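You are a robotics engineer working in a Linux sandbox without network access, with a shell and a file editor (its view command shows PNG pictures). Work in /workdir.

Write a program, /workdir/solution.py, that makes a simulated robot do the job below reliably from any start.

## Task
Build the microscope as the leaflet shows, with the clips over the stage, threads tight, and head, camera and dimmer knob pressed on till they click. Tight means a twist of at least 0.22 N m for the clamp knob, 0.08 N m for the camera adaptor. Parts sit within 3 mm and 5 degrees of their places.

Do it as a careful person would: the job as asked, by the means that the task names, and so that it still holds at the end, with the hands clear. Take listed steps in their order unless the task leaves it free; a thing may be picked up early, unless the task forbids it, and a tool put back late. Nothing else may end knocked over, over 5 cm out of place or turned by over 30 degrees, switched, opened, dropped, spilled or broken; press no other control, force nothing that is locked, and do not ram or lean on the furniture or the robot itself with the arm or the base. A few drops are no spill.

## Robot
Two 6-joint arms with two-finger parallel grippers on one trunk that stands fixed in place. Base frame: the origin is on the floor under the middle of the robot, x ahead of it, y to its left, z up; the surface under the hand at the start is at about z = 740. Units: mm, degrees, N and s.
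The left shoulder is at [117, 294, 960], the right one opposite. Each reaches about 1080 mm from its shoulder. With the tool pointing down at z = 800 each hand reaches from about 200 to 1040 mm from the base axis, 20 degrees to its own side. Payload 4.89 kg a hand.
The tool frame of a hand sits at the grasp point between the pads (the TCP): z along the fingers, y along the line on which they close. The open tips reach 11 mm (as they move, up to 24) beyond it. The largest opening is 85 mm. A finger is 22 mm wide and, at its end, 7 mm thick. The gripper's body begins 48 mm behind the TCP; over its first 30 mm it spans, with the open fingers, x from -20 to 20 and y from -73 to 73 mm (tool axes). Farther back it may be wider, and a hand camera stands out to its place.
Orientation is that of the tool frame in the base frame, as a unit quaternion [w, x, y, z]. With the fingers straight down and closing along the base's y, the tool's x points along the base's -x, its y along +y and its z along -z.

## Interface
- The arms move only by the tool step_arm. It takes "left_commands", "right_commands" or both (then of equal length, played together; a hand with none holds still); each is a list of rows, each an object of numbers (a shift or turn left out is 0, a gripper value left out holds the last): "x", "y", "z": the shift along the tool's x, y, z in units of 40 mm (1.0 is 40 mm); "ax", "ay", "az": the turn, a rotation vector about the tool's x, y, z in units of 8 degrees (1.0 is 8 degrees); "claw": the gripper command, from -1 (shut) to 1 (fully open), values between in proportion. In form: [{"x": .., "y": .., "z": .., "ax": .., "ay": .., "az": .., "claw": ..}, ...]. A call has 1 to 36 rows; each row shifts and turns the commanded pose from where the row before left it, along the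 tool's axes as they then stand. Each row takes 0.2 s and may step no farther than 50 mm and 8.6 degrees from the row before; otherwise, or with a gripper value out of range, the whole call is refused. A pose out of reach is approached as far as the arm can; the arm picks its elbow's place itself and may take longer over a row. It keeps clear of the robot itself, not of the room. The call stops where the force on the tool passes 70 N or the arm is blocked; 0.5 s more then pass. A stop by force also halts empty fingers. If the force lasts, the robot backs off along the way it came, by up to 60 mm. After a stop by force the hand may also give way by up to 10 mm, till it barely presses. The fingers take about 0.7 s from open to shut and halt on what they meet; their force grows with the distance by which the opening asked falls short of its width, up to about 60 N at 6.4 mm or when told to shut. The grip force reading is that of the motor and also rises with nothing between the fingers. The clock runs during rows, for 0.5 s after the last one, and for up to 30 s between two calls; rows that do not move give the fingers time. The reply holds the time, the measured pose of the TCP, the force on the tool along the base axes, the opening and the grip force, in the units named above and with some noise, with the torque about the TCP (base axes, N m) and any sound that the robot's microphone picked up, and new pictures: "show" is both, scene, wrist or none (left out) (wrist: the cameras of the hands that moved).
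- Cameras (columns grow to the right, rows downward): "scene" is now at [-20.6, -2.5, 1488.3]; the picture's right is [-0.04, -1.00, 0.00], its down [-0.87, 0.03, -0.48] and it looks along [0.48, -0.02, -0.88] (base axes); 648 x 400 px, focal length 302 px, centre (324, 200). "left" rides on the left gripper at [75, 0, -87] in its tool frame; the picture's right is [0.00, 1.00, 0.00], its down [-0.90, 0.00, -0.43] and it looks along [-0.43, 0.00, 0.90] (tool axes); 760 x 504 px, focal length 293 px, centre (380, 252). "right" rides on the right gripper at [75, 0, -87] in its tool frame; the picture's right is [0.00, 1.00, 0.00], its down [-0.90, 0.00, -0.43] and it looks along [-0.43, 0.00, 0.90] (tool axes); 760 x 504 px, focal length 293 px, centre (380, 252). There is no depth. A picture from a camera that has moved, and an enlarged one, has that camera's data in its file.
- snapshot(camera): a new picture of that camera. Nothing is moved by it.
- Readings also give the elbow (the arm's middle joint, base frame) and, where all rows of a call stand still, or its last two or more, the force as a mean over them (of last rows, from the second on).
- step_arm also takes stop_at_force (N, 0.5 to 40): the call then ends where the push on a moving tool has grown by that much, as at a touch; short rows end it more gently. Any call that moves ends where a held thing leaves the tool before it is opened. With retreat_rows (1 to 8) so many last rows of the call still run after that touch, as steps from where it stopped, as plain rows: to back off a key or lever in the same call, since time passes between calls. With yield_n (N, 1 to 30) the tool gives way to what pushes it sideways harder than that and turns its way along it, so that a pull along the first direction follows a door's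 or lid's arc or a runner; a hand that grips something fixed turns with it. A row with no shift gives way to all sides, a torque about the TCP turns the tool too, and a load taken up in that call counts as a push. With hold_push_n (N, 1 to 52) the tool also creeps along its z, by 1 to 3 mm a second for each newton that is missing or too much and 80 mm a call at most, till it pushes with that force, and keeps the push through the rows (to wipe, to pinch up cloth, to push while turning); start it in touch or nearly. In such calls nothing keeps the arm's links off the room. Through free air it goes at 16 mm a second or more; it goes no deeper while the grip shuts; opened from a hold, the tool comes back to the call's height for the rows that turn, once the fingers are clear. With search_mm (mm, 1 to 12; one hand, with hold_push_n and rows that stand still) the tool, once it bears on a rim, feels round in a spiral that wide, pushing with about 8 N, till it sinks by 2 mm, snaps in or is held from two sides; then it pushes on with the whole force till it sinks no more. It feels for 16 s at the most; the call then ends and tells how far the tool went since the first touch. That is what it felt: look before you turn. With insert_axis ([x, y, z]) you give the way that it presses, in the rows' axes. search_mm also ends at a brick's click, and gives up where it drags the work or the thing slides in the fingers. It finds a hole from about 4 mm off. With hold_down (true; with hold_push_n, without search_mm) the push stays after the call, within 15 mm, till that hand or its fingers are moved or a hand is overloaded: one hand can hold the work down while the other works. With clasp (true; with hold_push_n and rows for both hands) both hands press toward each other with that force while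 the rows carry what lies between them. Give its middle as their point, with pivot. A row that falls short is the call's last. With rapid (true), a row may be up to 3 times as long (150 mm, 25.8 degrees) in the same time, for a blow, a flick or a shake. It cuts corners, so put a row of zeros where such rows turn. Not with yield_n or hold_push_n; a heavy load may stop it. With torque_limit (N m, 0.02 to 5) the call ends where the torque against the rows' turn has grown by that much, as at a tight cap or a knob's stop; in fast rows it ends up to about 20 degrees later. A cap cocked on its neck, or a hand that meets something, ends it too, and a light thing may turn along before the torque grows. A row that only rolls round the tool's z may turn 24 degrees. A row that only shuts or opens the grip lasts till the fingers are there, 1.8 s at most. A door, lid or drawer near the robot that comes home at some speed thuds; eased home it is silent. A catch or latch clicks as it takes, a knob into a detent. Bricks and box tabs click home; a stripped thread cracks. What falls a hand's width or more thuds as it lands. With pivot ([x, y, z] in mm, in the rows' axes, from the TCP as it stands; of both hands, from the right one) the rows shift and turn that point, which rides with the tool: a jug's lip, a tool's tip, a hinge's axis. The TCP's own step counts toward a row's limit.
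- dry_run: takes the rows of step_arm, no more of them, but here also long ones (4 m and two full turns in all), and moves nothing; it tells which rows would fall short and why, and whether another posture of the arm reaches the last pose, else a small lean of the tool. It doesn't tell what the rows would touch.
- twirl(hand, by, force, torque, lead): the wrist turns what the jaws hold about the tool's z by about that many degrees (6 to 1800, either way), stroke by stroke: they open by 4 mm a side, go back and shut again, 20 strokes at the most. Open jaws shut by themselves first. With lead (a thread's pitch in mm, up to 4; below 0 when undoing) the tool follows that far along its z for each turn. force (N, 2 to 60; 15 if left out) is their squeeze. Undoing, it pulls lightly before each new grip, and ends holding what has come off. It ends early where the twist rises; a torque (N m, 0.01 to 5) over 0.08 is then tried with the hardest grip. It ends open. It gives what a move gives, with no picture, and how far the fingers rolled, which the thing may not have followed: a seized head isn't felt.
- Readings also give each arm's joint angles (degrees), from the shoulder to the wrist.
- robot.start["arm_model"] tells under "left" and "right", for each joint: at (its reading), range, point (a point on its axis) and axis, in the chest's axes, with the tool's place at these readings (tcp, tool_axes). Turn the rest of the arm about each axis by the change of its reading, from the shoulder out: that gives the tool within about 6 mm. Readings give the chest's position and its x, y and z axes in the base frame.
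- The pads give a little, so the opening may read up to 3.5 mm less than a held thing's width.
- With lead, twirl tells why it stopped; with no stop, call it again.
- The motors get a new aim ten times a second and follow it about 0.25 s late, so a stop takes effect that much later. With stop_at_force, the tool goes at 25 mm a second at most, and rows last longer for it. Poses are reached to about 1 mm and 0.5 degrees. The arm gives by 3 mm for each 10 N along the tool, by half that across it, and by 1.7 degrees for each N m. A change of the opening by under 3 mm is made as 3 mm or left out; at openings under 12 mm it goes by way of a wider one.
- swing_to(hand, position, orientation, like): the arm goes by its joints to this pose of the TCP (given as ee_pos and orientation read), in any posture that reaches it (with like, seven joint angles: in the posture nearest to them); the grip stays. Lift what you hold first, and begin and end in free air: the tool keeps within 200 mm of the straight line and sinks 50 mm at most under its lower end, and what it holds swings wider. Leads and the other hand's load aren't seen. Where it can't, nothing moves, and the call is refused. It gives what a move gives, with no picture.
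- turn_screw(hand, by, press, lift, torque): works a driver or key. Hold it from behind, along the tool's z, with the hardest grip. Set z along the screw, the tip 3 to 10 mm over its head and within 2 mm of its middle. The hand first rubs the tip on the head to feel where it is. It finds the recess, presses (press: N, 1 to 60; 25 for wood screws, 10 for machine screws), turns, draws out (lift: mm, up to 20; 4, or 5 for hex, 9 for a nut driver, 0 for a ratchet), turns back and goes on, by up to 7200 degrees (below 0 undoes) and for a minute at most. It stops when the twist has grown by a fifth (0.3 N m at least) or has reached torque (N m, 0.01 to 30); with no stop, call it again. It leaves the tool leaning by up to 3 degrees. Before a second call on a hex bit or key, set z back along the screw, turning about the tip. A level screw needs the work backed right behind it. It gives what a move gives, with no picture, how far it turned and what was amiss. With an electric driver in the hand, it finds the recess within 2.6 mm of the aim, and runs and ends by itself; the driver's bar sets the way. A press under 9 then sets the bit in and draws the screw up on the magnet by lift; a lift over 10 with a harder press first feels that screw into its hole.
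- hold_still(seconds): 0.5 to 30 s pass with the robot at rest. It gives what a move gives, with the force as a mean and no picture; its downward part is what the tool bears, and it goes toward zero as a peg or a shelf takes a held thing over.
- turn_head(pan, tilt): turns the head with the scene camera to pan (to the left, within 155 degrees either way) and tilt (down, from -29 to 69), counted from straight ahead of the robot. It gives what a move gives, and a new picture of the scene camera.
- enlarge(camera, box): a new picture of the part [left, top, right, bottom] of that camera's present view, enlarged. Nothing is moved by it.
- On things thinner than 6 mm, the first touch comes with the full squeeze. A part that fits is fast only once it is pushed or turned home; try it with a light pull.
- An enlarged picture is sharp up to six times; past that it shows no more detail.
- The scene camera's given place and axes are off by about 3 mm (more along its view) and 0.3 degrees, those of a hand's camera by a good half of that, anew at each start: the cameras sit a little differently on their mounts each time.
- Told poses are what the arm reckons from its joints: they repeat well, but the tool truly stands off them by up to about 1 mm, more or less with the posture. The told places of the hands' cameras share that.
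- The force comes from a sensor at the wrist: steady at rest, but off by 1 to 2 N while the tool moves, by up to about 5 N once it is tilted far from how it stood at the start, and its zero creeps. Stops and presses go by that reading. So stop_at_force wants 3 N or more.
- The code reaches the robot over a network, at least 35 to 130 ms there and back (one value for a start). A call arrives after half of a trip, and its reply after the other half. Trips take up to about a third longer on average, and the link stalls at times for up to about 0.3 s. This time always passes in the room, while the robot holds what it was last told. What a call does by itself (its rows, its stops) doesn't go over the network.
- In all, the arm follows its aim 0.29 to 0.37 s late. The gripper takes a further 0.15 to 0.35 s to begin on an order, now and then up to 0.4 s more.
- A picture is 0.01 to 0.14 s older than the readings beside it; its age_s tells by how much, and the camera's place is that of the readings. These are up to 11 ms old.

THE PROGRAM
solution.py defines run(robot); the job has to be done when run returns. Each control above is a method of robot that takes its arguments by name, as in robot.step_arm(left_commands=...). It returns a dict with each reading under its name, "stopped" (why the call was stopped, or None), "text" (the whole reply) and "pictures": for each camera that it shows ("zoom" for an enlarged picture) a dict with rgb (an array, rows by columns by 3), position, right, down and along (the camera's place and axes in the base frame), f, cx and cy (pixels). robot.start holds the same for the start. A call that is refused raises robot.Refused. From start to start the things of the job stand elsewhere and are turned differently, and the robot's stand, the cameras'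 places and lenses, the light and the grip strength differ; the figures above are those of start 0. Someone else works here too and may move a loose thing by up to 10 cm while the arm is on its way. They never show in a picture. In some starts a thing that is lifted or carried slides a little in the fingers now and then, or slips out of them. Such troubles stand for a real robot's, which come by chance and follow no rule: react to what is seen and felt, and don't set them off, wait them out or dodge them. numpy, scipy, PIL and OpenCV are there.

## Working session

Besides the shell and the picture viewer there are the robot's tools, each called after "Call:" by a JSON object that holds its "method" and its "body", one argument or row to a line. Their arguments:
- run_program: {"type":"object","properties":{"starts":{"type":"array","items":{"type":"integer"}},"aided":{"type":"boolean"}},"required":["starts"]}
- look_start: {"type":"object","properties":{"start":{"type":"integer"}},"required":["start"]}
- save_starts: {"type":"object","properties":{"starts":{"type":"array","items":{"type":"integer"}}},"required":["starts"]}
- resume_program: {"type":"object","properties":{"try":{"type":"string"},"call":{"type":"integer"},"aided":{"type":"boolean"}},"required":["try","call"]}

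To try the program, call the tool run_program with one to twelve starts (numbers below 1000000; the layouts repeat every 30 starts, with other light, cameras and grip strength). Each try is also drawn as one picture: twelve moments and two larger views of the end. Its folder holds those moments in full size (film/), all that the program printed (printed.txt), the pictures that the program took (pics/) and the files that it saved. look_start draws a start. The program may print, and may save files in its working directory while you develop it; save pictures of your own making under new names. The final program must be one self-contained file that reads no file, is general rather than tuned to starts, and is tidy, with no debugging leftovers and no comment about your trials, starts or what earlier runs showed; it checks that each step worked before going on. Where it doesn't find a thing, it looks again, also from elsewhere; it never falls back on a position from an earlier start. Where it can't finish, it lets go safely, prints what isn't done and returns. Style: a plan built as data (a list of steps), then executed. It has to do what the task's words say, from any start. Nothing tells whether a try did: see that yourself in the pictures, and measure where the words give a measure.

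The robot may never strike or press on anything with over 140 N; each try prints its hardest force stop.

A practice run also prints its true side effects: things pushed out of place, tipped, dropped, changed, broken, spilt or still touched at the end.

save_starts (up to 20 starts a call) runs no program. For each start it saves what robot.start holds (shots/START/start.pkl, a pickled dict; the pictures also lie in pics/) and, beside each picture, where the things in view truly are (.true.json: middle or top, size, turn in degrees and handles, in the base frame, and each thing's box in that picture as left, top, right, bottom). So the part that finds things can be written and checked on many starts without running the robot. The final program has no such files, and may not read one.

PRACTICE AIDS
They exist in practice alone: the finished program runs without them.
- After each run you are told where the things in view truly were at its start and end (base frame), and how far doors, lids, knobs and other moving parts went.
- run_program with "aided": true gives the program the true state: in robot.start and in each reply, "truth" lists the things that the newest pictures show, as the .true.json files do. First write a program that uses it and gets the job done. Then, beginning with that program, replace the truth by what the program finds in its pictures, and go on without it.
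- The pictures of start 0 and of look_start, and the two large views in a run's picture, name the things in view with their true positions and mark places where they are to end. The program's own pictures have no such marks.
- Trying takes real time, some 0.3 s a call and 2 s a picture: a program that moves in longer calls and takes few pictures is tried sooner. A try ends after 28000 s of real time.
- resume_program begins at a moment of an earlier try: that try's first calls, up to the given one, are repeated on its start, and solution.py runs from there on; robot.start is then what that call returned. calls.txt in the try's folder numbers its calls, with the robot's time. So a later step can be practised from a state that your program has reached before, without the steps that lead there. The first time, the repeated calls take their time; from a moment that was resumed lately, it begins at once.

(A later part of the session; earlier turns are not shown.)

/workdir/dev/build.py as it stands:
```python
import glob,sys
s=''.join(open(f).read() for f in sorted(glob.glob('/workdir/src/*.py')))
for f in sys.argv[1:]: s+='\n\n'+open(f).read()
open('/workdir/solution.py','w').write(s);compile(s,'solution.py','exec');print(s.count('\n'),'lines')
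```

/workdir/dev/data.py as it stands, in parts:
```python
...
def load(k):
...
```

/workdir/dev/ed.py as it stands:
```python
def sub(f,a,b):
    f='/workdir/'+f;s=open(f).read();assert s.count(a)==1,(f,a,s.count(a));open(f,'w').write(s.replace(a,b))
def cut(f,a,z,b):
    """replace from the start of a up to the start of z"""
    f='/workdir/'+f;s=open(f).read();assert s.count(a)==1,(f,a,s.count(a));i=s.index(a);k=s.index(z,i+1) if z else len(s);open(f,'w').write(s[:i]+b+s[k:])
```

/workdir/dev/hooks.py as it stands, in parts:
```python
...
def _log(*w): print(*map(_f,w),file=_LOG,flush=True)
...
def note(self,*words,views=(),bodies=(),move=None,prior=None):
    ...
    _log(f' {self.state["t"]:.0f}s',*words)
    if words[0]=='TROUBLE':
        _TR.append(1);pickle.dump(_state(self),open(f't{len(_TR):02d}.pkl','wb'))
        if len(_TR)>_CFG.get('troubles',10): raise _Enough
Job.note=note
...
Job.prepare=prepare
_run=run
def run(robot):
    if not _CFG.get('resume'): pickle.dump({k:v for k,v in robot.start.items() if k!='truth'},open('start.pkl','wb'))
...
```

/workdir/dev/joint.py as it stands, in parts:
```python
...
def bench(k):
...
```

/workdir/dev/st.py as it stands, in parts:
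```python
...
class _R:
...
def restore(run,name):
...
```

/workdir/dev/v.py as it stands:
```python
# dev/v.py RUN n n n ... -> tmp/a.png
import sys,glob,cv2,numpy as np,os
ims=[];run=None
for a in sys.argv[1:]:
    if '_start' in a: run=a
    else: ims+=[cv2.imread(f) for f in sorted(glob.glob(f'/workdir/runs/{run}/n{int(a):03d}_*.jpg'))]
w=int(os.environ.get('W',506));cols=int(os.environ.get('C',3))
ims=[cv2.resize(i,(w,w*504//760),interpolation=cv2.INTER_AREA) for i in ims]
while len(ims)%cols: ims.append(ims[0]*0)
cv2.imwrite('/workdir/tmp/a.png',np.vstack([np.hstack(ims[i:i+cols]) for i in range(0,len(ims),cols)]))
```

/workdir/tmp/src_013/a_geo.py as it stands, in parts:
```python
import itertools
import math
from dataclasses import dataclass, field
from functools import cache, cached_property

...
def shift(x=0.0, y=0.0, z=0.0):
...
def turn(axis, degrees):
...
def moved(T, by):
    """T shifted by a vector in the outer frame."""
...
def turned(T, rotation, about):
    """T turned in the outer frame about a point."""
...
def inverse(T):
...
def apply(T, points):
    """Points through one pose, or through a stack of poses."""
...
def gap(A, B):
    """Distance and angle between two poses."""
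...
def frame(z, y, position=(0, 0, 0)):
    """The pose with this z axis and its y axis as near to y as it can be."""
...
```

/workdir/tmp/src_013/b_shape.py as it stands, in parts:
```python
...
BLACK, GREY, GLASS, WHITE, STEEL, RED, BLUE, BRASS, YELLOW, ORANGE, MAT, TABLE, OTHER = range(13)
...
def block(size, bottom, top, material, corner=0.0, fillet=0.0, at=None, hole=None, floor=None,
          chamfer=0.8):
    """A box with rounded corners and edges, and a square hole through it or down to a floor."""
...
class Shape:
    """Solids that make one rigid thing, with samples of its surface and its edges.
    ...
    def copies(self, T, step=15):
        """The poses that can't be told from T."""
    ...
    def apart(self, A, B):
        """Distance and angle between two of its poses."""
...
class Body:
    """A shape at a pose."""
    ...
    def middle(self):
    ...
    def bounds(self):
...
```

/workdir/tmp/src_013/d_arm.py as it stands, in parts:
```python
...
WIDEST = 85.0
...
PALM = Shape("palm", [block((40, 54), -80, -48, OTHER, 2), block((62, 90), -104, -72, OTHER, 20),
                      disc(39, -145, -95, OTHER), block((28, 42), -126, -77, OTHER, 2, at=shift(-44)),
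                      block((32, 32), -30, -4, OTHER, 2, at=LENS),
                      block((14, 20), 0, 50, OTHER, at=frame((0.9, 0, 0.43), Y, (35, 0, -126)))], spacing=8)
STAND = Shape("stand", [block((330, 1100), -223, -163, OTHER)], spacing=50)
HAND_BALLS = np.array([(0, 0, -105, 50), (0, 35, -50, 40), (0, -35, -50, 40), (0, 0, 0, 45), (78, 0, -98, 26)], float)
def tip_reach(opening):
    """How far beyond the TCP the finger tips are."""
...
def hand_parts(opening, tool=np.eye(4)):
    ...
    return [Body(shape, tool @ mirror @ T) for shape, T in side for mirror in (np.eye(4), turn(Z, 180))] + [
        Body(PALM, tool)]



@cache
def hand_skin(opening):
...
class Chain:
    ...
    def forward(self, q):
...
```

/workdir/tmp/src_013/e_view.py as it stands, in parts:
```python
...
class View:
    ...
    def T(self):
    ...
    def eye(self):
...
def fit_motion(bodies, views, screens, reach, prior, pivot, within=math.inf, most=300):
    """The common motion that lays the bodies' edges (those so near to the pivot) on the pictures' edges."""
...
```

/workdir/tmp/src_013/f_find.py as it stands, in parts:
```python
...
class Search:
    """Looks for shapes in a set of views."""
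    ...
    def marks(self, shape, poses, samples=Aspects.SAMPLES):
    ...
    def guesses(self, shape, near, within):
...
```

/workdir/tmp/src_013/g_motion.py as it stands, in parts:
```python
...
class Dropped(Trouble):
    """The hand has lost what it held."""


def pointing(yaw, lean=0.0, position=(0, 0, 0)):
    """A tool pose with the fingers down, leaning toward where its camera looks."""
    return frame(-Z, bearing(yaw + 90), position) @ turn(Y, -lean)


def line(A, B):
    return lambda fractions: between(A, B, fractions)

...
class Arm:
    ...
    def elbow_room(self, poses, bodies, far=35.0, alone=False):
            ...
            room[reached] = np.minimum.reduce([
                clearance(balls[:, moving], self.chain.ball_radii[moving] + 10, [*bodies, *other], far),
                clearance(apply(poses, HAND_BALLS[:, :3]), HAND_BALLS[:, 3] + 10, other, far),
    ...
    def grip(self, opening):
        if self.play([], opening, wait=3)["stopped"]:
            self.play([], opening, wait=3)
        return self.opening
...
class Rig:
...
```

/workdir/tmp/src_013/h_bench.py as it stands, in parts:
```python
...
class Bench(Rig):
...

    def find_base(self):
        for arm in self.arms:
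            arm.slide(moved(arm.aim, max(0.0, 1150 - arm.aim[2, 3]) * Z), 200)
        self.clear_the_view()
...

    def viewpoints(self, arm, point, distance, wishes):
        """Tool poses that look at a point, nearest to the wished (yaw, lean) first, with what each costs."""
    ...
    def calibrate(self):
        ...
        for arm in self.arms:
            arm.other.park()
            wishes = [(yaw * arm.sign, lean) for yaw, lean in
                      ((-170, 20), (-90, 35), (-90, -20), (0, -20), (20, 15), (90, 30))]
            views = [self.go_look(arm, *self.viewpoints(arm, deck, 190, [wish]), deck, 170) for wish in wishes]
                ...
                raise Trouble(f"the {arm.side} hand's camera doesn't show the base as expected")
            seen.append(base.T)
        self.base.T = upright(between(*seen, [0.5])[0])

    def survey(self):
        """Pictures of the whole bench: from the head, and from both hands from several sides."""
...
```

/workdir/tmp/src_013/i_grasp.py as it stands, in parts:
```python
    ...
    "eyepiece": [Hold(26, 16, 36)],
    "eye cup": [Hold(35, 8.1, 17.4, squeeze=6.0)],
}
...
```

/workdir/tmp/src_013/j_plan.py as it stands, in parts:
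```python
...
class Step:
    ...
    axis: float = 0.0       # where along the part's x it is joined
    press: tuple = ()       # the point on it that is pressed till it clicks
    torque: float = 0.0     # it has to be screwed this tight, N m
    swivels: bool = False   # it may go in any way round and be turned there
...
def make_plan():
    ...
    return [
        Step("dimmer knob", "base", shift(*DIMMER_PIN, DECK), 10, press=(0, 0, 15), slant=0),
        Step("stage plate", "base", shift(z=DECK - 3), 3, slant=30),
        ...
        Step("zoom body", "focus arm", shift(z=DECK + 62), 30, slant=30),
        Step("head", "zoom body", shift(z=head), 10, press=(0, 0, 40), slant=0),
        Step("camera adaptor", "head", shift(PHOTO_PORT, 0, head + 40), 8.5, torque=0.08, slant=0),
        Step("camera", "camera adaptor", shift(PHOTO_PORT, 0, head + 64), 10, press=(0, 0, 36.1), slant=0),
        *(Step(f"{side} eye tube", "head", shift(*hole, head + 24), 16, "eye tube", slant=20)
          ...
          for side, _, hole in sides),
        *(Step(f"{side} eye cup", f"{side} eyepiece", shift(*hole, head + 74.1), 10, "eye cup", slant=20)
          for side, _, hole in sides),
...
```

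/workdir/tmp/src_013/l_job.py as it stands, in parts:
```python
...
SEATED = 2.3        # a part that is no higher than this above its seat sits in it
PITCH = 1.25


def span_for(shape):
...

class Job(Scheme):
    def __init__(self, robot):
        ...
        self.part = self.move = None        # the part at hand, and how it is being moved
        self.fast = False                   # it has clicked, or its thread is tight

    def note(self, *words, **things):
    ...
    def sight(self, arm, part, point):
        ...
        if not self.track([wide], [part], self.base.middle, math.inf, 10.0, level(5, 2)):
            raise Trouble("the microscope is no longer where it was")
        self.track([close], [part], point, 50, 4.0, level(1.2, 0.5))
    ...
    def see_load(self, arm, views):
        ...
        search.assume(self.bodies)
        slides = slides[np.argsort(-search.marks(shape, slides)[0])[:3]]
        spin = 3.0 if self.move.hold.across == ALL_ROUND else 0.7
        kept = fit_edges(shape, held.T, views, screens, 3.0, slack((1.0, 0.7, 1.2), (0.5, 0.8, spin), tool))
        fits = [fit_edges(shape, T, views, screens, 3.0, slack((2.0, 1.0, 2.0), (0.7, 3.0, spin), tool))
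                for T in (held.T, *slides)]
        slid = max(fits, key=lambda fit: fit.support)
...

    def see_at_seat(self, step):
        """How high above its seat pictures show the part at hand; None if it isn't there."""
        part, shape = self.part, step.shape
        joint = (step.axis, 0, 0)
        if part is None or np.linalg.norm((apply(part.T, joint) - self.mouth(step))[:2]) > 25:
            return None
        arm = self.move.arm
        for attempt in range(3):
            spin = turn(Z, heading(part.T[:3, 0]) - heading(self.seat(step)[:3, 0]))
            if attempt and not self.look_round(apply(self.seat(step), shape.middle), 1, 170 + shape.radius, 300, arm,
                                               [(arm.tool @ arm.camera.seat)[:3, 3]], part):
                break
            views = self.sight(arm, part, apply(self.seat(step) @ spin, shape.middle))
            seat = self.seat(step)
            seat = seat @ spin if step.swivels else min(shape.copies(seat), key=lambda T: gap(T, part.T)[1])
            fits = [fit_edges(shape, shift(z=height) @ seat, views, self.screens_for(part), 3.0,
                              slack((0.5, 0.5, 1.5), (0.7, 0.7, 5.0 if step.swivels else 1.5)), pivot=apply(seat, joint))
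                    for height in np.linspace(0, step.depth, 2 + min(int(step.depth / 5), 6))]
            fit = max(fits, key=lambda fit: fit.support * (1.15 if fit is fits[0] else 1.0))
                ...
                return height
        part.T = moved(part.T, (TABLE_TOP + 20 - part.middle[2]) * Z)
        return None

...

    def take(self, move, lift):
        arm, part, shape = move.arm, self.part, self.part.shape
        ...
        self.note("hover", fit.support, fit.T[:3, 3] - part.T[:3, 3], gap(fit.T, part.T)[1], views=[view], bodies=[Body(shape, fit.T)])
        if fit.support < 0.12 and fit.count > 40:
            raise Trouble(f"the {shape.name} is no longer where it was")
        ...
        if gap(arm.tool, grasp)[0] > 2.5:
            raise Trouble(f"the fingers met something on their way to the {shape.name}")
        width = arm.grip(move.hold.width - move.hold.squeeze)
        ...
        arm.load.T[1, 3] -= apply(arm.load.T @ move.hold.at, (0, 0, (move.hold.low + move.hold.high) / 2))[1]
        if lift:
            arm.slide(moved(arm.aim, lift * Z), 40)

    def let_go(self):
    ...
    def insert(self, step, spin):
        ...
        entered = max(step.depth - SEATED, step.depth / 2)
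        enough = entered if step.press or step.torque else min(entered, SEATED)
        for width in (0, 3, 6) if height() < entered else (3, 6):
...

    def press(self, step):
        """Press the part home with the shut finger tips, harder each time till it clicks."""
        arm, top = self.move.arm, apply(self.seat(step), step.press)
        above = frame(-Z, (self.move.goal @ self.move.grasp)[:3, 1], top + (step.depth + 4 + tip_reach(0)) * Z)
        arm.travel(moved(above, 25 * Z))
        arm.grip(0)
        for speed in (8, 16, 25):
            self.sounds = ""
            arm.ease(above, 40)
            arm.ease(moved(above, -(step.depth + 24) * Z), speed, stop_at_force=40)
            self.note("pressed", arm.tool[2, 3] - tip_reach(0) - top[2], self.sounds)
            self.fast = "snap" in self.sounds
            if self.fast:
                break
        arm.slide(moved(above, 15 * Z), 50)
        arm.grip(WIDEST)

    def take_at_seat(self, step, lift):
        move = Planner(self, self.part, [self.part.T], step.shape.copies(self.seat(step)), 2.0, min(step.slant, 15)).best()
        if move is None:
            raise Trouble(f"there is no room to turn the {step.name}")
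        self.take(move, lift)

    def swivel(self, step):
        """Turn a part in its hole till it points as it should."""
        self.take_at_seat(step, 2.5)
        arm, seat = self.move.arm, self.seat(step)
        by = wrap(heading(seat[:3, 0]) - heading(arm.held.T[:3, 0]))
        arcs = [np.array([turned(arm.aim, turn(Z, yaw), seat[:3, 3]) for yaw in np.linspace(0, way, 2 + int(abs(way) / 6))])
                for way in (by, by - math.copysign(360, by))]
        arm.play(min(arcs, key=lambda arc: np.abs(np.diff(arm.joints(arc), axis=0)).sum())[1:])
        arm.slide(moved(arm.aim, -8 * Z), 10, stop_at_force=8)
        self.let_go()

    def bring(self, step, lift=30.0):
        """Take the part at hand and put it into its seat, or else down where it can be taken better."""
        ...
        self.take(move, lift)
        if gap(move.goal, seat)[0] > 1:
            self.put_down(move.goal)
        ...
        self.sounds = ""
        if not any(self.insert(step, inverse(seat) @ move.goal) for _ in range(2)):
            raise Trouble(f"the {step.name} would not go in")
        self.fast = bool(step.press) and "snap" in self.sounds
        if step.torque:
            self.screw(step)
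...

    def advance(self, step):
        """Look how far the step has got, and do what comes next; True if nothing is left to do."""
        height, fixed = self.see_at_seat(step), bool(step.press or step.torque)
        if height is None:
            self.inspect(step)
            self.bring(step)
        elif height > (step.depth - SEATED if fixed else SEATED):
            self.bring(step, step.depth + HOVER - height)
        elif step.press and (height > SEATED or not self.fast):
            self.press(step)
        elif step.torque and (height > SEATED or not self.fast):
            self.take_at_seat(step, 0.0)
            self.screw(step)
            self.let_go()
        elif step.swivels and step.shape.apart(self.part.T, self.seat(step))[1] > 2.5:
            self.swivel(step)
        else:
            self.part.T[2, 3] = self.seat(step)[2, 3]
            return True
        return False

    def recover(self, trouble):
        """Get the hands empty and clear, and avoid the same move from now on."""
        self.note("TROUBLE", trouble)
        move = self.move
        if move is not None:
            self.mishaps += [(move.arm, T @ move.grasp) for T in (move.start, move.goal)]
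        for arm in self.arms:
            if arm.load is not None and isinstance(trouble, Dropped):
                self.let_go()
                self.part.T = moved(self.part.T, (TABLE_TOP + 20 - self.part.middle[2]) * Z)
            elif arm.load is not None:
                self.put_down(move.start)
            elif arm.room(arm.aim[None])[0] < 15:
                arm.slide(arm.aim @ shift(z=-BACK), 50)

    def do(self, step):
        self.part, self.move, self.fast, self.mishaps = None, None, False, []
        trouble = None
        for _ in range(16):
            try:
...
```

```bash
cd /workdir && cat > tmp/e1.py <<'E'
exec(open('/workdir/dev/ed.py').read())
sub('src/a_geo.py','import math\n','import math\nfrom contextlib import suppress\n')
sub('src/d_arm.py','''STAND = Shape("stand", [block((330, 1100), -223, -163, OTHER)], spacing=50)''',
'''STAND = Shape("stand", [block((330, 1100), -223, -163, OTHER), block((200, 200), -163, 640, OTHER, at=shift(-150))],
              spacing=50)''')
sub('src/d_arm.py','Body(PALM, tool)]\n\n\n\n@cache','Body(PALM, tool)]\n\n\n@cache')
sub('src/g_motion.py','''self.chain.ball_radii[moving] + 10, [*bodies, *other], far),''','''self.chain.ball_radii[moving] + 10, [*bodies, *other, *self.rig.stand], far),''')
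sub('src/g_motion.py','''    """The hand has lost what it held."""
''','''    """The hand has lost what it held."""


class Hindered(Trouble):
    """The fingers have met something that wasn't known to be there."""


class Displaced(Trouble):
    """The microscope doesn't show where it stood."""
''')
sub('src/g_motion.py','''        if self.play([], opening, wait=3)["stopped"]:
''','''        if self.play([], opening, wait=3)["stopped"] and abs(self.opening - opening) > 3.5:
''')
# base
sub('src/h_bench.py','''    def viewpoints(self''','''    def find_microscope(self):
        """Move all that is built to where the head's camera shows it now."""
        self.clear_the_view()
        near, built = self.base.middle, list(self.built.values())
        views = [self.face(near), self.picture(self.head, np.eye(4), near + 60 * Z, 480)]
        motions = [np.eye(4)] + [
            upright(guess.body.T) @ inverse(shift(z=guess.body.T[2, 3] - self.base.T[2, 3]) @ self.base.T)
            for _ in range(2) for guess in Search(views, self.furniture).guesses(self.base.shape, near, 150)]
        fits = [fit_motion([Body(body.shape, motion @ body.T) for body in built], views[1:], (), 10.0, level(20, 10),
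                           apply(motion, near), most=150) for motion in motions]
        fit, motion = max(zip(fits, motions), key=lambda pair: pair[0].support)
        self.note("microscope", [round(f.support, 2) for f in fits], apply(fit.T @ motion, near) - near)
        if fit.support > 1.3 * fits[0].support:
            for body in built:
                body.T = upright(fit.T @ motion @ body.T)

    def viewpoints(self''')
sub('src/h_bench.py','''            arm.other.park()
            wishes = [(yaw * arm.sign''','''            arm.other.park()
            arm.camera.mount = np.eye(4)
            wishes = [(yaw * arm.sign''')
sub('src/h_bench.py','''            seen.append(base.T)
''','''            seen.append(base.T)
        if gap(*seen)[0] > 6:
            raise Trouble("the hands' cameras don't agree on where the base stands")
''')
sub('src/h_bench.py','''    def find_base(self):
        for arm in self.arms:
''','''    def find_base(self):
        for arm in self.arms:
''')
# plan
cut('src/j_plan.py','    press: tuple = ()','    torque: float','''    press: float = 0.0      # the height on it of the face that is pressed to send it home
    clicks: bool = False    # it clicks as it gets there
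''')
sub('src/j_plan.py','press=(0, 0, 15),','press=15, clicks=True,')
sub('src/j_plan.py','press=(0, 0, 40),','press=40, clicks=True,')
sub('src/j_plan.py','''10, press=(0, 0, 36.1), slant=0),''','''10, press=36.1, clicks=True,
             slant=0),''')
sub('src/j_plan.py','''10, "eye cup", slant=20)''','''10, "eye cup", press=18, slant=20)''')
sub('src/i_grasp.py','squeeze=6.0','squeeze=5.0')
# job
sub('src/l_job.py','''        self.fast = False                   # it has clicked, or its thread is tight
''','''        self.fast = False                   # it has been pressed home, or its thread is tight
        self.presses = 0
        self.doubts = []
''')
sub('src/l_job.py','raise Trouble("the microscope is no longer where it was")','raise Displaced("the microscope is no longer where it was")')
sub('src/l_job.py','''        slides = slides[np.argsort(-search.marks(shape, slides)[0])[:3]]
''','''        slides = [*slides[np.argsort(-search.marks(shape, slides)[0])[:5]],
                  *(moved(held.T, sunk * down) for sunk in range(0, 21, 4))]
''')
sub('src/l_job.py','''                for T in (held.T, *slides)]''','''                for T in slides]''')
sub('src/l_job.py','''    def take(self, move, lift):''','''    def take(self, move):''')
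sub('src/l_job.py','if fit.support < 0.12 and fit.count > 40:','if fit.support < (0.12 if self.mishaps else 0.17) and fit.count > 40:')
sub('src/l_job.py','raise Trouble(f"the fingers met something','raise Hindered(f"the fingers met something')
sub('src/l_job.py','''        if lift:
            arm.slide(moved(arm.aim, lift * Z), 40)
''','''
    def draw_out(self, by):
        """Lift the held part in its seat, unless it resists."""
        arm = self.move.arm
        if arm.slide(moved(arm.aim, by * Z), 25, stop_at_force=8)["stopped"]:
            arm.slide(arm.tool, 25)
            self.let_go()
            raise Trouble(f"the {self.part.shape.name} sticks where it is")
''')
sub('src/l_job.py','enough = entered if step.press or step.torque else','enough = entered if step.clicks or step.torque else')
cut('src/l_job.py','    def press(self, step):','    def swivel(self','''    def press(self, step):
        """Press the part home with the finger tips: a soft one lightly on its rim, others till they click."""
        opening, force, speeds = (0, 40, (8, 16, 25)) if step.clicks else (24, 5, (8,))
        arm, top = self.move.arm, apply(self.seat(step), (0, 0, step.press))
        above = frame(-Z, (self.move.goal @ self.move.grasp)[:3, 1], top + (step.depth + 4 + tip_reach(opening)) * Z)
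        arm.travel(moved(above, 25 * Z))
        arm.grip(opening)
        self.presses += 1
        for speed in speeds:
            arm.ease(above, 40)
            arm.ease(moved(above, -(step.depth + 8 + 0.4 * force) * Z), speed, stop_at_force=force)
            self.note("pressed", arm.tool[2, 3] - tip_reach(opening) - top[2], self.sounds, arm.read("force"))
            self.fast = CLICK in self.sounds or not step.clicks
            if self.fast:
                break
        arm.slide(moved(above, 15 * Z), 50)
        arm.grip(WIDEST)

    def take_at_seat(self, step):
        move = Planner(self, self.part, [self.part.T], step.shape.copies(self.seat(step)), 2.0, min(step.slant, 15)).best()
        if move is None:
            raise Trouble(f"there is no room to turn the {step.name}")
        self.take(move)

    def tighten(self, step, height):
        """Take a threaded part anew and screw it on; if it has bound too high, it is first turned back."""
        self.take_at_seat(step)
        if self.fast and height > SEATED:
            self.call("twirl", hand=self.move.arm.side, by=-360 * max(step.depth - height, 1) / PITCH, force=25, lead=-PITCH)
        self.screw(step)
        self.let_go()

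''')
sub('src/l_job.py','''        self.take_at_seat(step, 2.5)
''','''        self.take_at_seat(step)
        self.draw_out(2.5)
''')
cut('src/l_job.py','    def bring(self','        if gap(move.goal, seat)','''    def bring(self, step, height=None):
        """Take the part at hand (from so high in its seat) and put it in, or else down where it can be taken better."""
        move, seat = self.plan_move(step, self.part), self.seat(step)
        self.take(move)
        if height is None:
            move.arm.slide(moved(move.arm.aim, 30 * Z), 40)
        else:
            self.draw_out(step.depth + HOVER - height)
        self.fast, self.presses, self.sounds = False, 0, ""
''')
sub('src/l_job.py','''        self.sounds = ""
        if not any(''','''        if not any(''')
sub('src/l_job.py','''        self.fast = bool(step.press) and "snap" in self.sounds
''','')
sub('src/l_job.py','PITCH = 1.25\n','PITCH = 1.25\nCLICK = "snap"      # what the microphone calls it\n')
cut('src/l_job.py','    def advance(self','' ,'''    def advance(self, step):
        """Look how far the step has got, and do what comes next; True if nothing is left to do."""
        height = self.see_at_seat(step)
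        self.fast |= step.clicks and CLICK in self.sounds
        pressable = step.press and self.presses < 2
        if height is None:
            self.inspect(step)
            self.bring(step)
        elif height > (step.depth - SEATED if pressable or step.torque else SEATED):
            self.bring(step, height)
        elif pressable and (height > SEATED or not self.fast):
            self.press(step)
        elif step.torque and (height > SEATED or not self.fast):
            self.tighten(step, height)
        elif step.swivels and step.shape.apart(self.part.T, self.seat(step))[1] > 2.5:
            self.swivel(step)
        else:
            return True
        return False

    def recover(self, step, troubles):
        """Get the hands empty and clear after the last of the troubles, and avoid the same move from now on."""
        trouble, move = troubles[-1], self.move
        self.note("TROUBLE", trouble)
        if move is not None:
            self.mishaps += [(move.arm, T @ move.grasp) for T in (move.start, move.goal)]
        for arm in self.arms:
            if arm.load is not None and isinstance(trouble, Dropped):
                self.let_go()
                self.part.T = on_the_table(self.part)
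            elif arm.load is None and arm.room(arm.aim[None])[0] < 15:
                arm.slide(arm.aim @ shift(z=-BACK), 50)
        if isinstance(trouble, Displaced):
            self.find_microscope()
        if move is not None and move.arm.load is not None:
            self.put_down(move.start)
        if isinstance(trouble, Hindered) and sum(isinstance(t, Hindered) for t in troubles) % 2 == 0 and not self.at_seat(step):
            self.restock()

    def do(self, step):
        self.part, self.move, self.mishaps = None, None, []
        self.fast, self.presses, self.sounds = False, 0, ""
        troubles, handled = [], 0
        for _ in range(16):
            try:
                if len(troubles) > handled:
                    handled = len(troubles)
                    self.recover(step, troubles)
                if self.advance(step):
                    break
            except Exception as trouble:
                troubles.append(trouble)
        else:
            raise Trouble(troubles[-1] if troubles else f"the {step.name} doesn't come to sit as it should")
        if step.clicks and not self.fast:
            self.doubts.append(f"the {step.name} was pressed hard and looks home, but no click was heard")
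        self.part.T[2, 3] = self.seat(step)[2, 3]
        self.loose.remove(self.part)
        self.built[step.name] = self.part

    def prepare(self):
        for last in (False, False, True):
            with suppress(() if last else Trouble):
                self.find_base()
                self.calibrate()
                return self.restock()

    def work(self):
        while self.todo:
            self.do(self.todo[0])
            self.todo.pop(0)

    def withdraw(self):
        """Leave nothing in the hands, and the hands clear of the bench."""
        for arm in self.arms:
            with suppress(Trouble):
                if arm.load is not None:
                    self.put_down(self.move.start)
            with suppress(Trouble):
                if arm.load is not None:
                    arm.slide(moved(arm.aim, (TABLE_TOP - arm.held.bounds[0][2]) * Z), 25, stop_at_force=4)
                    self.let_go()
        for arm in self.arms:
            with suppress(Trouble):
                arm.park()


def run(robot):
    job = Job(robot)
    try:
        job.prepare()
        job.work()
    except Trouble as trouble:
        print(f"Stopped: {trouble}. Not done: {', '.join(step.name for step in job.todo)}.")
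    else:
        print("The microscope is built.")
    job.withdraw()
    for doubt in job.doubts:
        print(f"Not certain: {doubt}.")
''')
sub('src/l_job.py','''class Job(Scheme):''','''def on_the_table(part):
    """Where to look first for a part that has fallen."""
    return moved(part.T, (TABLE_TOP + 20 - part.middle[2]) * Z)


class Job(Scheme):''')
sub('src/l_job.py','''        part.T = moved(part.T, (TABLE_TOP + 20 - part.middle[2]) * Z)
        return None''','''        part.T = on_the_table(part)
        return None''')
sub('src/l_job.py','''    def see_at_seat(self, step):''','''    def at_seat(self, step):
        """Whether the part at hand was last seen or left at its seat."""
        return self.part is not None and np.linalg.norm((apply(self.part.T, (step.axis, 0, 0)) - self.mouth(step))[:2]) < 25

    def see_at_seat(self, step):''')
sub('src/l_job.py','''        part, shape = self.part, step.shape
        joint = (step.axis, 0, 0)
        if part is None or np.linalg.norm((apply(part.T, joint) - self.mouth(step))[:2]) > 25:
            return None
        arm = self.move.arm
''','''        if not self.at_seat(step) or self.move is None:
            return None
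        arm, part, shape, joint = self.move.arm, self.part, step.shape, (step.axis, 0, 0)
''')
sub('dev/hooks.py',"    if words[0]=='TROUBLE':\n","    if words[0]=='TROUBLE':\n        if not isinstance(words[1],Trouble): _log(''.join(traceback.format_exception(words[1])))\n")
E
python tmp/e1.py && python dev/build.py dev/hooks.py && cat dev/lib.py | head -20; grep -n "def block" -A14 src/b_shape.py; grep -n "^def clearance" -A25 src/b_shape.py
```

```text
2754 lines
import glob,pickle,json,time,sys,os
_src=''.join(open(f).read() for f in sorted(glob.glob('/workdir/src/*.py')))
open('/workdir/tmp/_all.py','w').write(_src)
exec(compile(_src,'/workdir/tmp/_all.py','exec'))
np.set_printoptions(precision=2,suppress=True,linewidth=170)
def overlay(view,bodies,screens=(),color=(255,0,255),most=900,gamma=.75,im=None):
    if im is None: im=(255*(view.rgb/255.)**gamma).astype('u1')
    for b in bodies:
        t=Trace(b,view,[s for s in screens if s is not b],1,most)
        if t.count:
            for p in view.project(apply(b.T,t.local))[0]:
                cv2.circle(im,(int(p[0]*16),int(p[1]*16)),14,color,-1,cv2.LINE_AA,4)
    return im
def sheet(ims,out,cols=4,sc=1.0):
    h=max(i.shape[0] for i in ims);w=max(i.shape[1] for i in ims)
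    ims=[np.pad(i,((0,h-i.shape[0]),(0,w-i.shape[1]),(0,0))) for i in ims]
    while len(ims)%cols: ims.append(ims[0]*0)
    im=np.vstack([np.hstack(ims[i:i+cols]) for i in range(0,len(ims),cols)])
    if sc!=1: im=cv2.resize(im,None,fx=sc,fy=sc,interpolation=cv2.INTER_AREA)
    cv2.imwrite(out,im[:,:,::-1])
124:def block(size, bottom, top, material, corner=0.0, fillet=0.0, at=None, hole=None, floor=None,
125-          chamfer=0.8):
126-    """A box with rounded corners and edges, and a square hole through it or down to a floor."""
127-    core = np.array(size) / 2 - corner
128-    arc = np.radians([0, 11, 33.5, 56.5, 79, 90]) if fillet else np.zeros(1)
129-    profile = [(corner - fillet * (1 - math.sin(a)), bottom + fillet * (1 - math.cos(a))) for a in arc]
130-    profile += [(d, top + bottom - z) for d, z in reversed(profile)]
131-    hub = -core.min()
132-    if hole is None:
133-        profile = [(hub, bottom), *profile, (hub, top)]
134-    else:
135-        d = hole / 2 + hub
136-        profile += [(d + chamfer, top), (d, top - chamfer)]
137-        if floor is None:
138-            profile += [(d, bottom + chamfer), (d + chamfer, bottom)]
307:def clearance(points, radii, bodies, far=30.0):
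308-    """For each set of balls (sets x balls x 3), its distance from the bodies, up to far."""
309-    least = np.full(len(points), far)
310-    radii = np.broadcast_to(radii, points.shape[1])
311-    reach = far + radii.max()
312-    low, high = points.min(1) - reach, points.max(1) + reach
313-    for body in bodies:
314-        lowest, highest = body.bounds
315-        sets = np.flatnonzero(((low < highest) & (high > lowest)).all(1))
316-        if len(sets):
317-            off = np.abs(points[sets] - (lowest + highest) / 2) - (highest - lowest) / 2
318-            i, j = np.nonzero(np.maximum(np.maximum(off[..., 0], off[..., 1]), off[..., 2]) - radii
319-                              < least[sets, None])
320-            np.minimum.at(least, sets[i], body.distance(points[sets[i], j]) - radii[j])
321-    return least
```

```bash
cd /workdir && cat > tmp/e1.py <<'E'
exec(open('/workdir/dev/ed.py').read())
cut('src/l_job.py','        for last in (False','    def work(self','''        for attempt in range(3):
            try:
                self.find_base()
                self.calibrate()
                self.restock()
                return
            except Trouble:
                if attempt == 2:
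                    raise

''')
sub('src/l_job.py','''    except Trouble as trouble:
        print(f"Stopped''','''    except Exception as trouble:
        job.note("TROUBLE", trouble)
        print(f"Stopped''')
E
python tmp/e1.py; cat > dev/t.py <<'E'
exec(open('/workdir/dev/st.py').read())
job=restore('013_start0','s10')
a=job.arms[0]
for q in ([82.4,1.6,110.3,103.6,133.1,100.5],[82.1,-0.3,105.6,95.0,128.8,100.0],[82.1,-1.7,83.6,71.7,128.7,99.9]):
    T=a.chain.forward(np.array([q]));print(a.room(T),a.elbow_room(T,[],100))
for a in job.arms: print(a.room(a.parking[None]),a.elbow_room(a.parking[None],[],100,True))
for k in range(20):
    j=Job(_R(pickle.load(open(f'shots/{k}/start.pkl','rb'))))
    print(k,[(a.room(a.aim[None]).round(),a.route(a.parking) is not None) for a in j.arms],end=' ')
# refind
job=restore('013_start0','s19')
import json
im=cv2.imread('runs/013_start0/film/11_1826s.png');print(im.shape, sorted(os.listdir('runs/013_start0/pics'))[-3:],len(os.listdir('runs/013_start0/pics')))
E
OMP_NUM_THREADS=1 python dev/t.py; du -sh runs; df -h /workdir | tail -1
```

```text
[-37.74] [-37.]
[-33.12] [-33.]
[-33.12] [-33.]
[35.] [59.]
[35.] [59.]
0 [(array([35.]), True), (array([35.]), True)] 1 [(array([35.]), True), (array([35.]), True)] 2 [(array([35.]), True), (array([35.]), True)] 3 [(array([35.]), True), (array([35.]), True)] 4 [(array([35.]), True), (array([35.]), True)] 5 [(array([35.]), True), (array([35.]), True)] 6 [(array([35.]), True), (array([35.]), True)] 7 [(array([35.]), True), (array([35.]), True)] 8 [(array([35.]), True), (array([35.]), True)] 9 [(array([35.]), True), (array([35.]), True)] 10 [(array([35.]), True), (array([35.]), True)] 11 [(array([35.]), True), (array([35.]), True)] 12 [(array([35.]), True), (array([35.]), True)] 13 [(array([35.]),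 True), (array([35.]), True)] 14 [(array([35.]), True), (array([35.]), True)] 15 [(array([35.]), True), (array([35.]), True)] 16 [(array([35.]), True), (array([35.]), True)] 17 [(array([35.]), True), (array([35.]), True)] 18 [(array([35.]), True), (array([35.]), True)] 19 [(array([35.]), True), (array([35.]), True)] (400, 640, 3) ['790_zoom.png', '791_zoom.json', '791_zoom.png'] 488
2.8G	runs
/dev/vda        252G  4.3G   77G   6% /
```

```bash
cd /workdir && cat > tmp/e1.py <<'E'
exec(open('/workdir/dev/ed.py').read())
sub('dev/hooks.py','_run=run\n','''_sight=Job.sight;_J=dict(_CFG.get('jolt',{}))
def sight(self,arm,part,point):
    if _J.get(str(_K))==PLAN.index(self.todo[0]):
        _J.clear();M=moved(turned(np.eye(4),turn(Z,12),self.base.middle),(50,-40,0));_log('JOLT')
        for b in self.built.values(): b.T=M@b.T
    return _sight(self,arm,part,point)
Job.sight=sight
_run=run
''')
E
python tmp/e1.py; python dev/build.py dev/hooks.py; echo '{"bail":3400,"troubles":16,"jolt":{"1":14,"2":5}}' > tmp/cfg.json; cat > dev/sum.sh <<'E'
#!/bin/bash
# dev/sum.sh NNN
for d in $(ls -d /workdir/runs/$1_start* | sort -t t -k3 -n); do echo "=== $(basename $d) $(grep '^== ' $d/log.txt | tail -n1) | $(tail -n1 $d/log.txt) | $(cat $d/printed.txt | tr '\n' ' ' | cut -c1-200)"; awk '/^== /{s=$2} /TROUBLE|stock|JOLT|microscope|Error|heard: (thud|crack)|thud/{print "  [" s "]" $0}' $d/log.txt | cut -c1-${W:-150}; done
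E
chmod +x dev/sum.sh
```

```text
2766 lines
```

Call:
{"method": "run_program", "body": {
  "starts": [1,2,4,5,6,7,8,9],
  "aided": true
}}

```text
start 1: the simulator could not run this start; take another

start 2: the simulator could not run this start; take another

start 4: the simulator could not run this start; take another

start 5: the simulator could not run this start; take another

start 6: the program ran to its end; ended at 427 s after 221 calls; force stops 0; side effects: none; picture: runs/014_start6/film.png
truly, at the start (base frame, mm): stage plate middle [418.0, 5.0, 756.0], turned 80.0 degrees; stage clip middle [388.0, 238.0, 755.0], turned -116.0 degrees; stage clip middle [503.0, 240.0, 754.0], turned -72.0 degrees; long spacer middle [469.0, 193.0, 770.0], turned -92.0 degrees; short spacer middle [403.0, -79.0, 758.0], turned 4.0 degrees; ring light middle [616.0, 130.0, 764.0], turned -90.0 degrees; focus arm middle [617.0, 203.0, 768.0], turned -90.0 degrees; column washer middle [542.0, 41.0, 754.0], turned -29.0 degrees; zoom body middle [485.0, -207.0, 787.0], turned -67.0 degrees; eye tube middle [667.0, -351.0, 769.0], turned -133.0 degrees; eyepiece middle [403.0, -278.0, 768.0], turned -20.0 degrees; eye cup middle [361.0, -217.0, 755.0], turned -98.0 degrees; eye tube middle [731.0, -299.0, 769.0], turned 98.0 degrees; eyepiece middle [572.0, -181.0, 768.0], turned -4.0 degrees; eye cup middle [364.0, -380.0, 755.0], turned -37.0 degrees; dimmer knob middle [359.0, -161.0, 752.0], turned 110.0 degrees
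truly, at the end (base frame, mm): stage plate middle [545.0, -75.0, 774.0], turned 88.0 degrees; stage clip middle [388.0, 238.0, 755.0], turned -116.0 degrees; stage clip middle [586.0, -29.0, 776.0], turned -104.0 degrees; long spacer middle [469.0, 193.0, 770.0], turned -92.0 degrees; short spacer middle [403.0, -79.0, 758.0], turned 4.0 degrees; ring light middle [616.0, 130.0, 764.0], turned -90.0 degrees; focus arm middle [617.0, 203.0, 768.0], turned -90.0 degrees; column washer middle [542.0, 41.0, 754.0], turned -29.0 degrees; zoom body middle [485.0, -207.0, 787.0], turned -67.0 degrees; eye tube middle [667.0, -351.0, 769.0], turned -133.0 degrees; eyepiece middle [403.0, -278.0, 768.0], turned -20.0 degrees; eye cup middle [361.0, -217.0, 755.0], turned -98.0 degrees; eye tube middle [731.0, -299.0, 769.0], turned 98.0 degrees; eyepiece middle [572.0, -181.0, 768.0], turned -4.0 degrees; eye cup middle [364.0, -380.0, 755.0], turned -37.0 degrees; dimmer knob middle [490.0, -125.0, 780.0], turned 104.0 degrees
Stopped: the microscope is no longer where it was. Not done: left stage clip, right stage clip, long spacer, ring light, short spacer, focus arm, column washer, clamp knob, zoom body, head, camera adaptor, camera, left eye tube, right eye tube, left eyepiece, right eyepiece, left eye cup, right eye cup.

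start 7: the simulator could not run this start; take another

start 8: the simulator could not run this start; take another

start 9: the simulator could not run this start; take another
```

```bash
cd /workdir; free -m; ls -d runs/014*; for d in runs/014*; do echo $d $(ls $d | wc -l) $(tail -n1 $d/log.txt 2>/dev/null| cut -c1-150); done; dev/sum.sh 014; ps aux --sort=-rss | head -8 | cut -c1-160
```

```text
               total        used        free      shared  buff/cache   available
Mem:            3984         323        3658          13         228        3661
Swap:              0           0           0
runs/014_start1
runs/014_start2
runs/014_start4
runs/014_start5
runs/014_start6
runs/014_start7
runs/014_start8
runs/014_start9
runs/014_start1 6
runs/014_start2 6
runs/014_start4 7 == 0 dimmer knob call 67 t 115 real 797
runs/014_start5 6
runs/014_start6 62 end real 1233
runs/014_start7 6
runs/014_start8 6
runs/014_start9 6
=== 014_start1  |  | 
=== 014_start2  |  | 
=== 014_start4 == 0 dimmer knob call 67 t 115 real 797 | == 0 dimmer knob call 67 t 115 real 797 | 
  [] stock 20 of 20 t 115 [('camera adaptor', 696, -255, 763, 93), ('stage clip', 456, 261, 756, 92), ('stage clip', 407, 333, 754, 92)] ['scrap tray'
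=== 014_start5  |  | 
=== 014_start6 == 2 left stage clip call 136 t 280 real 1013 | end real 1233 | Stopped: the microscope is no longer where it was. Not done: left stage clip, right stage clip, long spacer, ring light, short spacer, focus arm, column washer, clamp knob, zoom body, head, camera ada
  [] stock 20 of 20 t 122 [('eye cup', 363, -379, 754, 25), ('eye cup', 359, -215, 754, 24), ('camera adaptor', 742, -374, 763, 88), ('dimmer knob', 3
  [2] 355s TROUBLE the microscope is no longer where it was
  [2] 369s microscope [0.59, 0.61, 0.3, 0.12, 0.12, 0.14, 0.61, 0.28, 0.08, 0.17, 0.07] [ 0.67  0.12 -0.  ]
  [2] 369s TROUBLE the microscope is no longer where it was
  [2] 373s microscope [0.57, 0.58, 0.3, 0.13, 0.1, 0.14, 0.58, 0.3, 0.08, 0.17, 0.09] [ 0.71  0.16 -0.  ]
  [2] 373s TROUBLE the microscope is no longer where it was
  [2] 377s microscope [0.6, 0.6, 0.09, 0.17, 0.07, 0.11, 0.6, 0.07, 0.09, 0.11, 0.08] [ 0.62  0.15 -0.  ]
  [2] 377s TROUBLE the microscope is no longer where it was
  [2] 382s microscope [0.6, 0.61, 0.08, 0.09, 0.07, 0.07, 0.18, 0.09, 0.06, 0.1, 0.12] [ 0.62  0.17 -0.  ]
  [2] 382s TROUBLE the microscope is no longer where it was
  [2] 386s microscope [0.59, 0.6, 0.18, 0.08, 0.15, 0.09, 0.58, 0.29, 0.07, 0.1, 0.07] [ 0.69  0.15 -0.  ]
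  [2] 386s TROUBLE the microscope is no longer where it was
  [2] 390s microscope [0.62, 0.58, 0.29, 0.03, 0.1, 0.17, 0.6, 0.07, 0.14, 0.08, 0.17] [ 0.71  0.14 -0.  ]
  [2] 390s TROUBLE the microscope is no longer where it was
  [2] 394s microscope [0.6, 0.15, 0.22, 0.17, 0.12, 0.09, 0.3, 0.09, 0.06, 0.09, 0.1] [ 0.67  0.14 -0.  ]
  [2] 394s TROUBLE the microscope is no longer where it was
  [2] 398s microscope [0.61, 0.6, 0.17, 0.07, 0.14, 0.1, 0.21, 0.07, 0.06, 0.09, 0.06] [ 0.68  0.16 -0.  ]
  [2] 398s TROUBLE the microscope is no longer where it was
  [2] 402s microscope [0.62, 0.59, 0.1, 0.11, 0.09, 0.13, 0.29, 0.12, 0.09, 0.09, 0.11] [ 0.5   0.14 -0.  ]
  [2] 402s TROUBLE the microscope is no longer where it was
  [2] 406s microscope [0.59, 0.61, 0.3, 0.11, 0.09, 0.04, 0.31, 0.6, 0.11, 0.07, 0.1] [ 0.67  0.15 -0.  ]
  [2] 406s TROUBLE the microscope is no longer where it was
  [2] 410s microscope [0.6, 0.58, 0.27, 0.11, 0.1, 0.08, 0.15, 0.42, 0.05, 0.09, 0.11] [ 0.7   0.09 -0.  ]
  [2] 410s TROUBLE the microscope is no longer where it was
  [2] 415s microscope [0.6, 0.61, 0.31, 0.13, 0.08, 0.1, 0.64, 0.29, 0.27, 0.1, 0.11] [ 0.62  0.18 -0.  ]
  [2] 415s TROUBLE the microscope is no longer where it was
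  [2] 419s microscope [0.59, 0.59, 0.4, 0.16, 0.11, 0.09, 0.59, 0.39, 0.09, 0.06, 0.13] [ 0.68  0.16 -0.  ]
  [2] 419s TROUBLE the microscope is no longer where it was
  [2] 424s microscope [0.6, 0.6, 0.3, 0.27, 0.11, 0.12, 0.4, 0.06, 0.1, 0.08, 0.11] [ 0.63  0.15 -0.  ]
  [2] 424s TROUBLE the microscope is no longer where it was
=== 014_start7  |  | 
=== 014_start8  |  | 
=== 014_start9  |  | 
USER       PID %CPU %MEM    VSZ   RSS TTY      STAT START   TIME COMMAND
root         1  0.3  0.3  66076 13752 ?        S<Ll 00:12   1:20 /process_api --firecracker-init --addr 0.0.0.0:2024 --max-ws-buffer-size 32768 --block-local-co
agent     3128  0.0  0.1   7112  4236 ?        R    07:13   0:00 ps aux --sort=-rss
agent      450  0.0  0.0   6252  3500 ?        Ss   00:12   0:00 bash /dev/fd/3
agent     2982  0.0  0.0   6252  3500 ?        S    07:13   0:00 bash /dev/fd/3
agent     3130  0.0  0.0   7696  3344 ?        S    07:13   0:00 cut -c1-160
agent     3129  0.0  0.0   7696  3284 ?        S    07:13   0:00 head -8
```

```bash
cd /workdir && sed -n '/^== 2 /,$p' runs/014_start6/log.txt | cut -c1-200 | head -50
```

```text
== 2 left stage clip call 136 t 280 real 1013
 303s inspect True [503.  240.1 749.3] 86.80 ERR [ 4.4  1.1 -4. ] tilt 87 90 [11]
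 303s move left w 14.40 open 28.40 cost 17.19 slants [27. 60.] tip [ 0.  0. 26.] cam -91 to [569. -25. 757.] 0
 314s hover 0.20 [-0.07 -0.43  0.35] 0.11 ERR [ 4.3  0.7 -3.7] tilt 87 90 [12]
 320s grip 14.00 14.40 33.4 [0.6 3.  3.5]
 337s track 0.64 87 [-0.46  0.57  0.  ] -0.00
 337s track 0.61 97 [-0.02  0.16 -0.  ] -0.01
 337s line up 0.52 196 [0.71 0.19 0.18]
 337s load [0.27, 0.08, 0.07, 0.08, 0.17, 0.15, 0.29, 0.24, 0.12, 0.1, 0.11, 0.14] 461 [-1.14 -0.18  0.86] [0.39 0.65 2.63] ERR [-1.4 -4.   1.1] tilt 3 3 yaw -14.60 PRIOR [ 0.2 -4.   0.8] [13]
 344s touch 14.50 14 [-3.1  2.3 -1.5]
   # 157 step_arm 10 3 | the left tool went since the first touch: [0.3, -0.5, -14.3] / stopped in row 3 (left hand): it sank and bears again, or is held from two sides; the commanded pose is now the 
 350s searched 0.82 [-3.9  2.8 -1.1]
 352s down 0.61 [-4.3  2.4 -0.3]
 355s track 0.00 0 [0. 0. 0.] 0.00
 355s TROUBLE the microscope is no longer where it was
 369s microscope [0.59, 0.61, 0.3, 0.12, 0.12, 0.14, 0.61, 0.28, 0.08, 0.17, 0.07] [ 0.67  0.12 -0.  ]
 369s track 0.00 0 [0. 0. 0.] 0.00
 369s TROUBLE the microscope is no longer where it was
 373s microscope [0.57, 0.58, 0.3, 0.13, 0.1, 0.14, 0.58, 0.3, 0.08, 0.17, 0.09] [ 0.71  0.16 -0.  ]
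 373s track 0.00 0 [0. 0. 0.] 0.00
 373s TROUBLE the microscope is no longer where it was
 377s microscope [0.6, 0.6, 0.09, 0.17, 0.07, 0.11, 0.6, 0.07, 0.09, 0.11, 0.08] [ 0.62  0.15 -0.  ]
 377s track 0.00 0 [0. 0. 0.] 0.00
 377s TROUBLE the microscope is no longer where it was
 382s microscope [0.6, 0.61, 0.08, 0.09, 0.07, 0.07, 0.18, 0.09, 0.06, 0.1, 0.12] [ 0.62  0.17 -0.  ]
 382s track 0.00 0 [0. 0. 0.] 0.00
 382s TROUBLE the microscope is no longer where it was
 386s microscope [0.59, 0.6, 0.18, 0.08, 0.15, 0.09, 0.58, 0.29, 0.07, 0.1, 0.07] [ 0.69  0.15 -0.  ]
 386s track 0.00 0 [0. 0. 0.] 0.00
 386s TROUBLE the microscope is no longer where it was
 390s microscope [0.62, 0.58, 0.29, 0.03, 0.1, 0.17, 0.6, 0.07, 0.14, 0.08, 0.17] [ 0.71  0.14 -0.  ]
 390s track 0.00 0 [0. 0. 0.] 0.00
 390s TROUBLE the microscope is no longer where it was
 394s microscope [0.6, 0.15, 0.22, 0.17, 0.12, 0.09, 0.3, 0.09, 0.06, 0.09, 0.1] [ 0.67  0.14 -0.  ]
 394s track 0.00 0 [0. 0. 0.] 0.00
 394s TROUBLE the microscope is no longer where it was
 398s microscope [0.61, 0.6, 0.17, 0.07, 0.14, 0.1, 0.21, 0.07, 0.06, 0.09, 0.06] [ 0.68  0.16 -0.  ]
 398s track 0.00 0 [0. 0. 0.] 0.00
 398s TROUBLE the microscope is no longer where it was
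 402s microscope [0.62, 0.59, 0.1, 0.11, 0.09, 0.13, 0.29, 0.12, 0.09, 0.09, 0.11] [ 0.5   0.14 -0.  ]
 402s track 0.00 0 [0. 0. 0.] 0.00
 402s TROUBLE the microscope is no longer where it was
 406s microscope [0.59, 0.61, 0.3, 0.11, 0.09, 0.04, 0.31, 0.6, 0.11, 0.07, 0.1] [ 0.67  0.15 -0.  ]
 406s track 0.00 0 [0. 0. 0.] 0.00
 406s TROUBLE the microscope is no longer where it was
 410s microscope [0.6, 0.58, 0.27, 0.11, 0.1, 0.08, 0.15, 0.42, 0.05, 0.09, 0.11] [ 0.7   0.09 -0.  ]
 410s track 0.00 0 [0. 0. 0.] 0.00
 410s TROUBLE the microscope is no longer where it was
 415s microscope [0.6, 0.61, 0.31, 0.13, 0.08, 0.1, 0.64, 0.29, 0.27, 0.1, 0.11] [ 0.62  0.18 -0.  ]
 415s track 0.00 0 [0. 0. 0.] 0.00
```

```bash
cd /workdir && dmesg 2>&1 | tail -5 | cut -c1-200; ls -la runs/014_start1 runs/014_start4 | head -24; cat runs/014_start1/printed.txt runs/014_start4/printed.txt; W=506 C=3 python dev/v.py 014_start6 11 12 13
```

```text
bash: line 283: dmesg: command not found
runs/014_start1:
total 3196
drwxr-xr-x  4 agent agent    4096 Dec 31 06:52 .
drwxr-xr-x 54 agent agent    4096 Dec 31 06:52 ..
drwxr-xr-x  2 agent agent    4096 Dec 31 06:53 .link
-rw-r--r--  1 agent agent       0 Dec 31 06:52 log.txt
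drwxr-xr-x  2 agent agent    4096 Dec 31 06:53 pics
-rw-r--r--  1 agent agent       0 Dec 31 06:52 printed.txt
-rw-r--r--  1 agent agent  143018 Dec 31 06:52 solution.py
-rw-r--r--  1 agent agent 3080519 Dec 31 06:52 start.pkl
-rw-r--r--  1 agent agent   27078 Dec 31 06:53 texts.txt

runs/014_start4:
total 3212
drwxr-xr-x  4 agent agent    4096 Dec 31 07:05 .
drwxr-xr-x 54 agent agent    4096 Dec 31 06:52 ..
drwxr-xr-x  2 agent agent    4096 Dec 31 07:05 .link
-rw-r--r--  1 agent agent     244 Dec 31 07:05 log.txt
drwxr-xr-x  2 agent agent    4096 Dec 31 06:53 pics
-rw-r--r--  1 agent agent       0 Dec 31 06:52 printed.txt
-rw-r--r--  1 agent agent   10412 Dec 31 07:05 s00.pkl
-rw-r--r--  1 agent agent  143018 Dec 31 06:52 solution.py
-rw-r--r--  1 agent agent 3080517 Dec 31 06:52 start.pkl
-rw-r--r--  1 agent agent   27041 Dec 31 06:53 texts.txt
```

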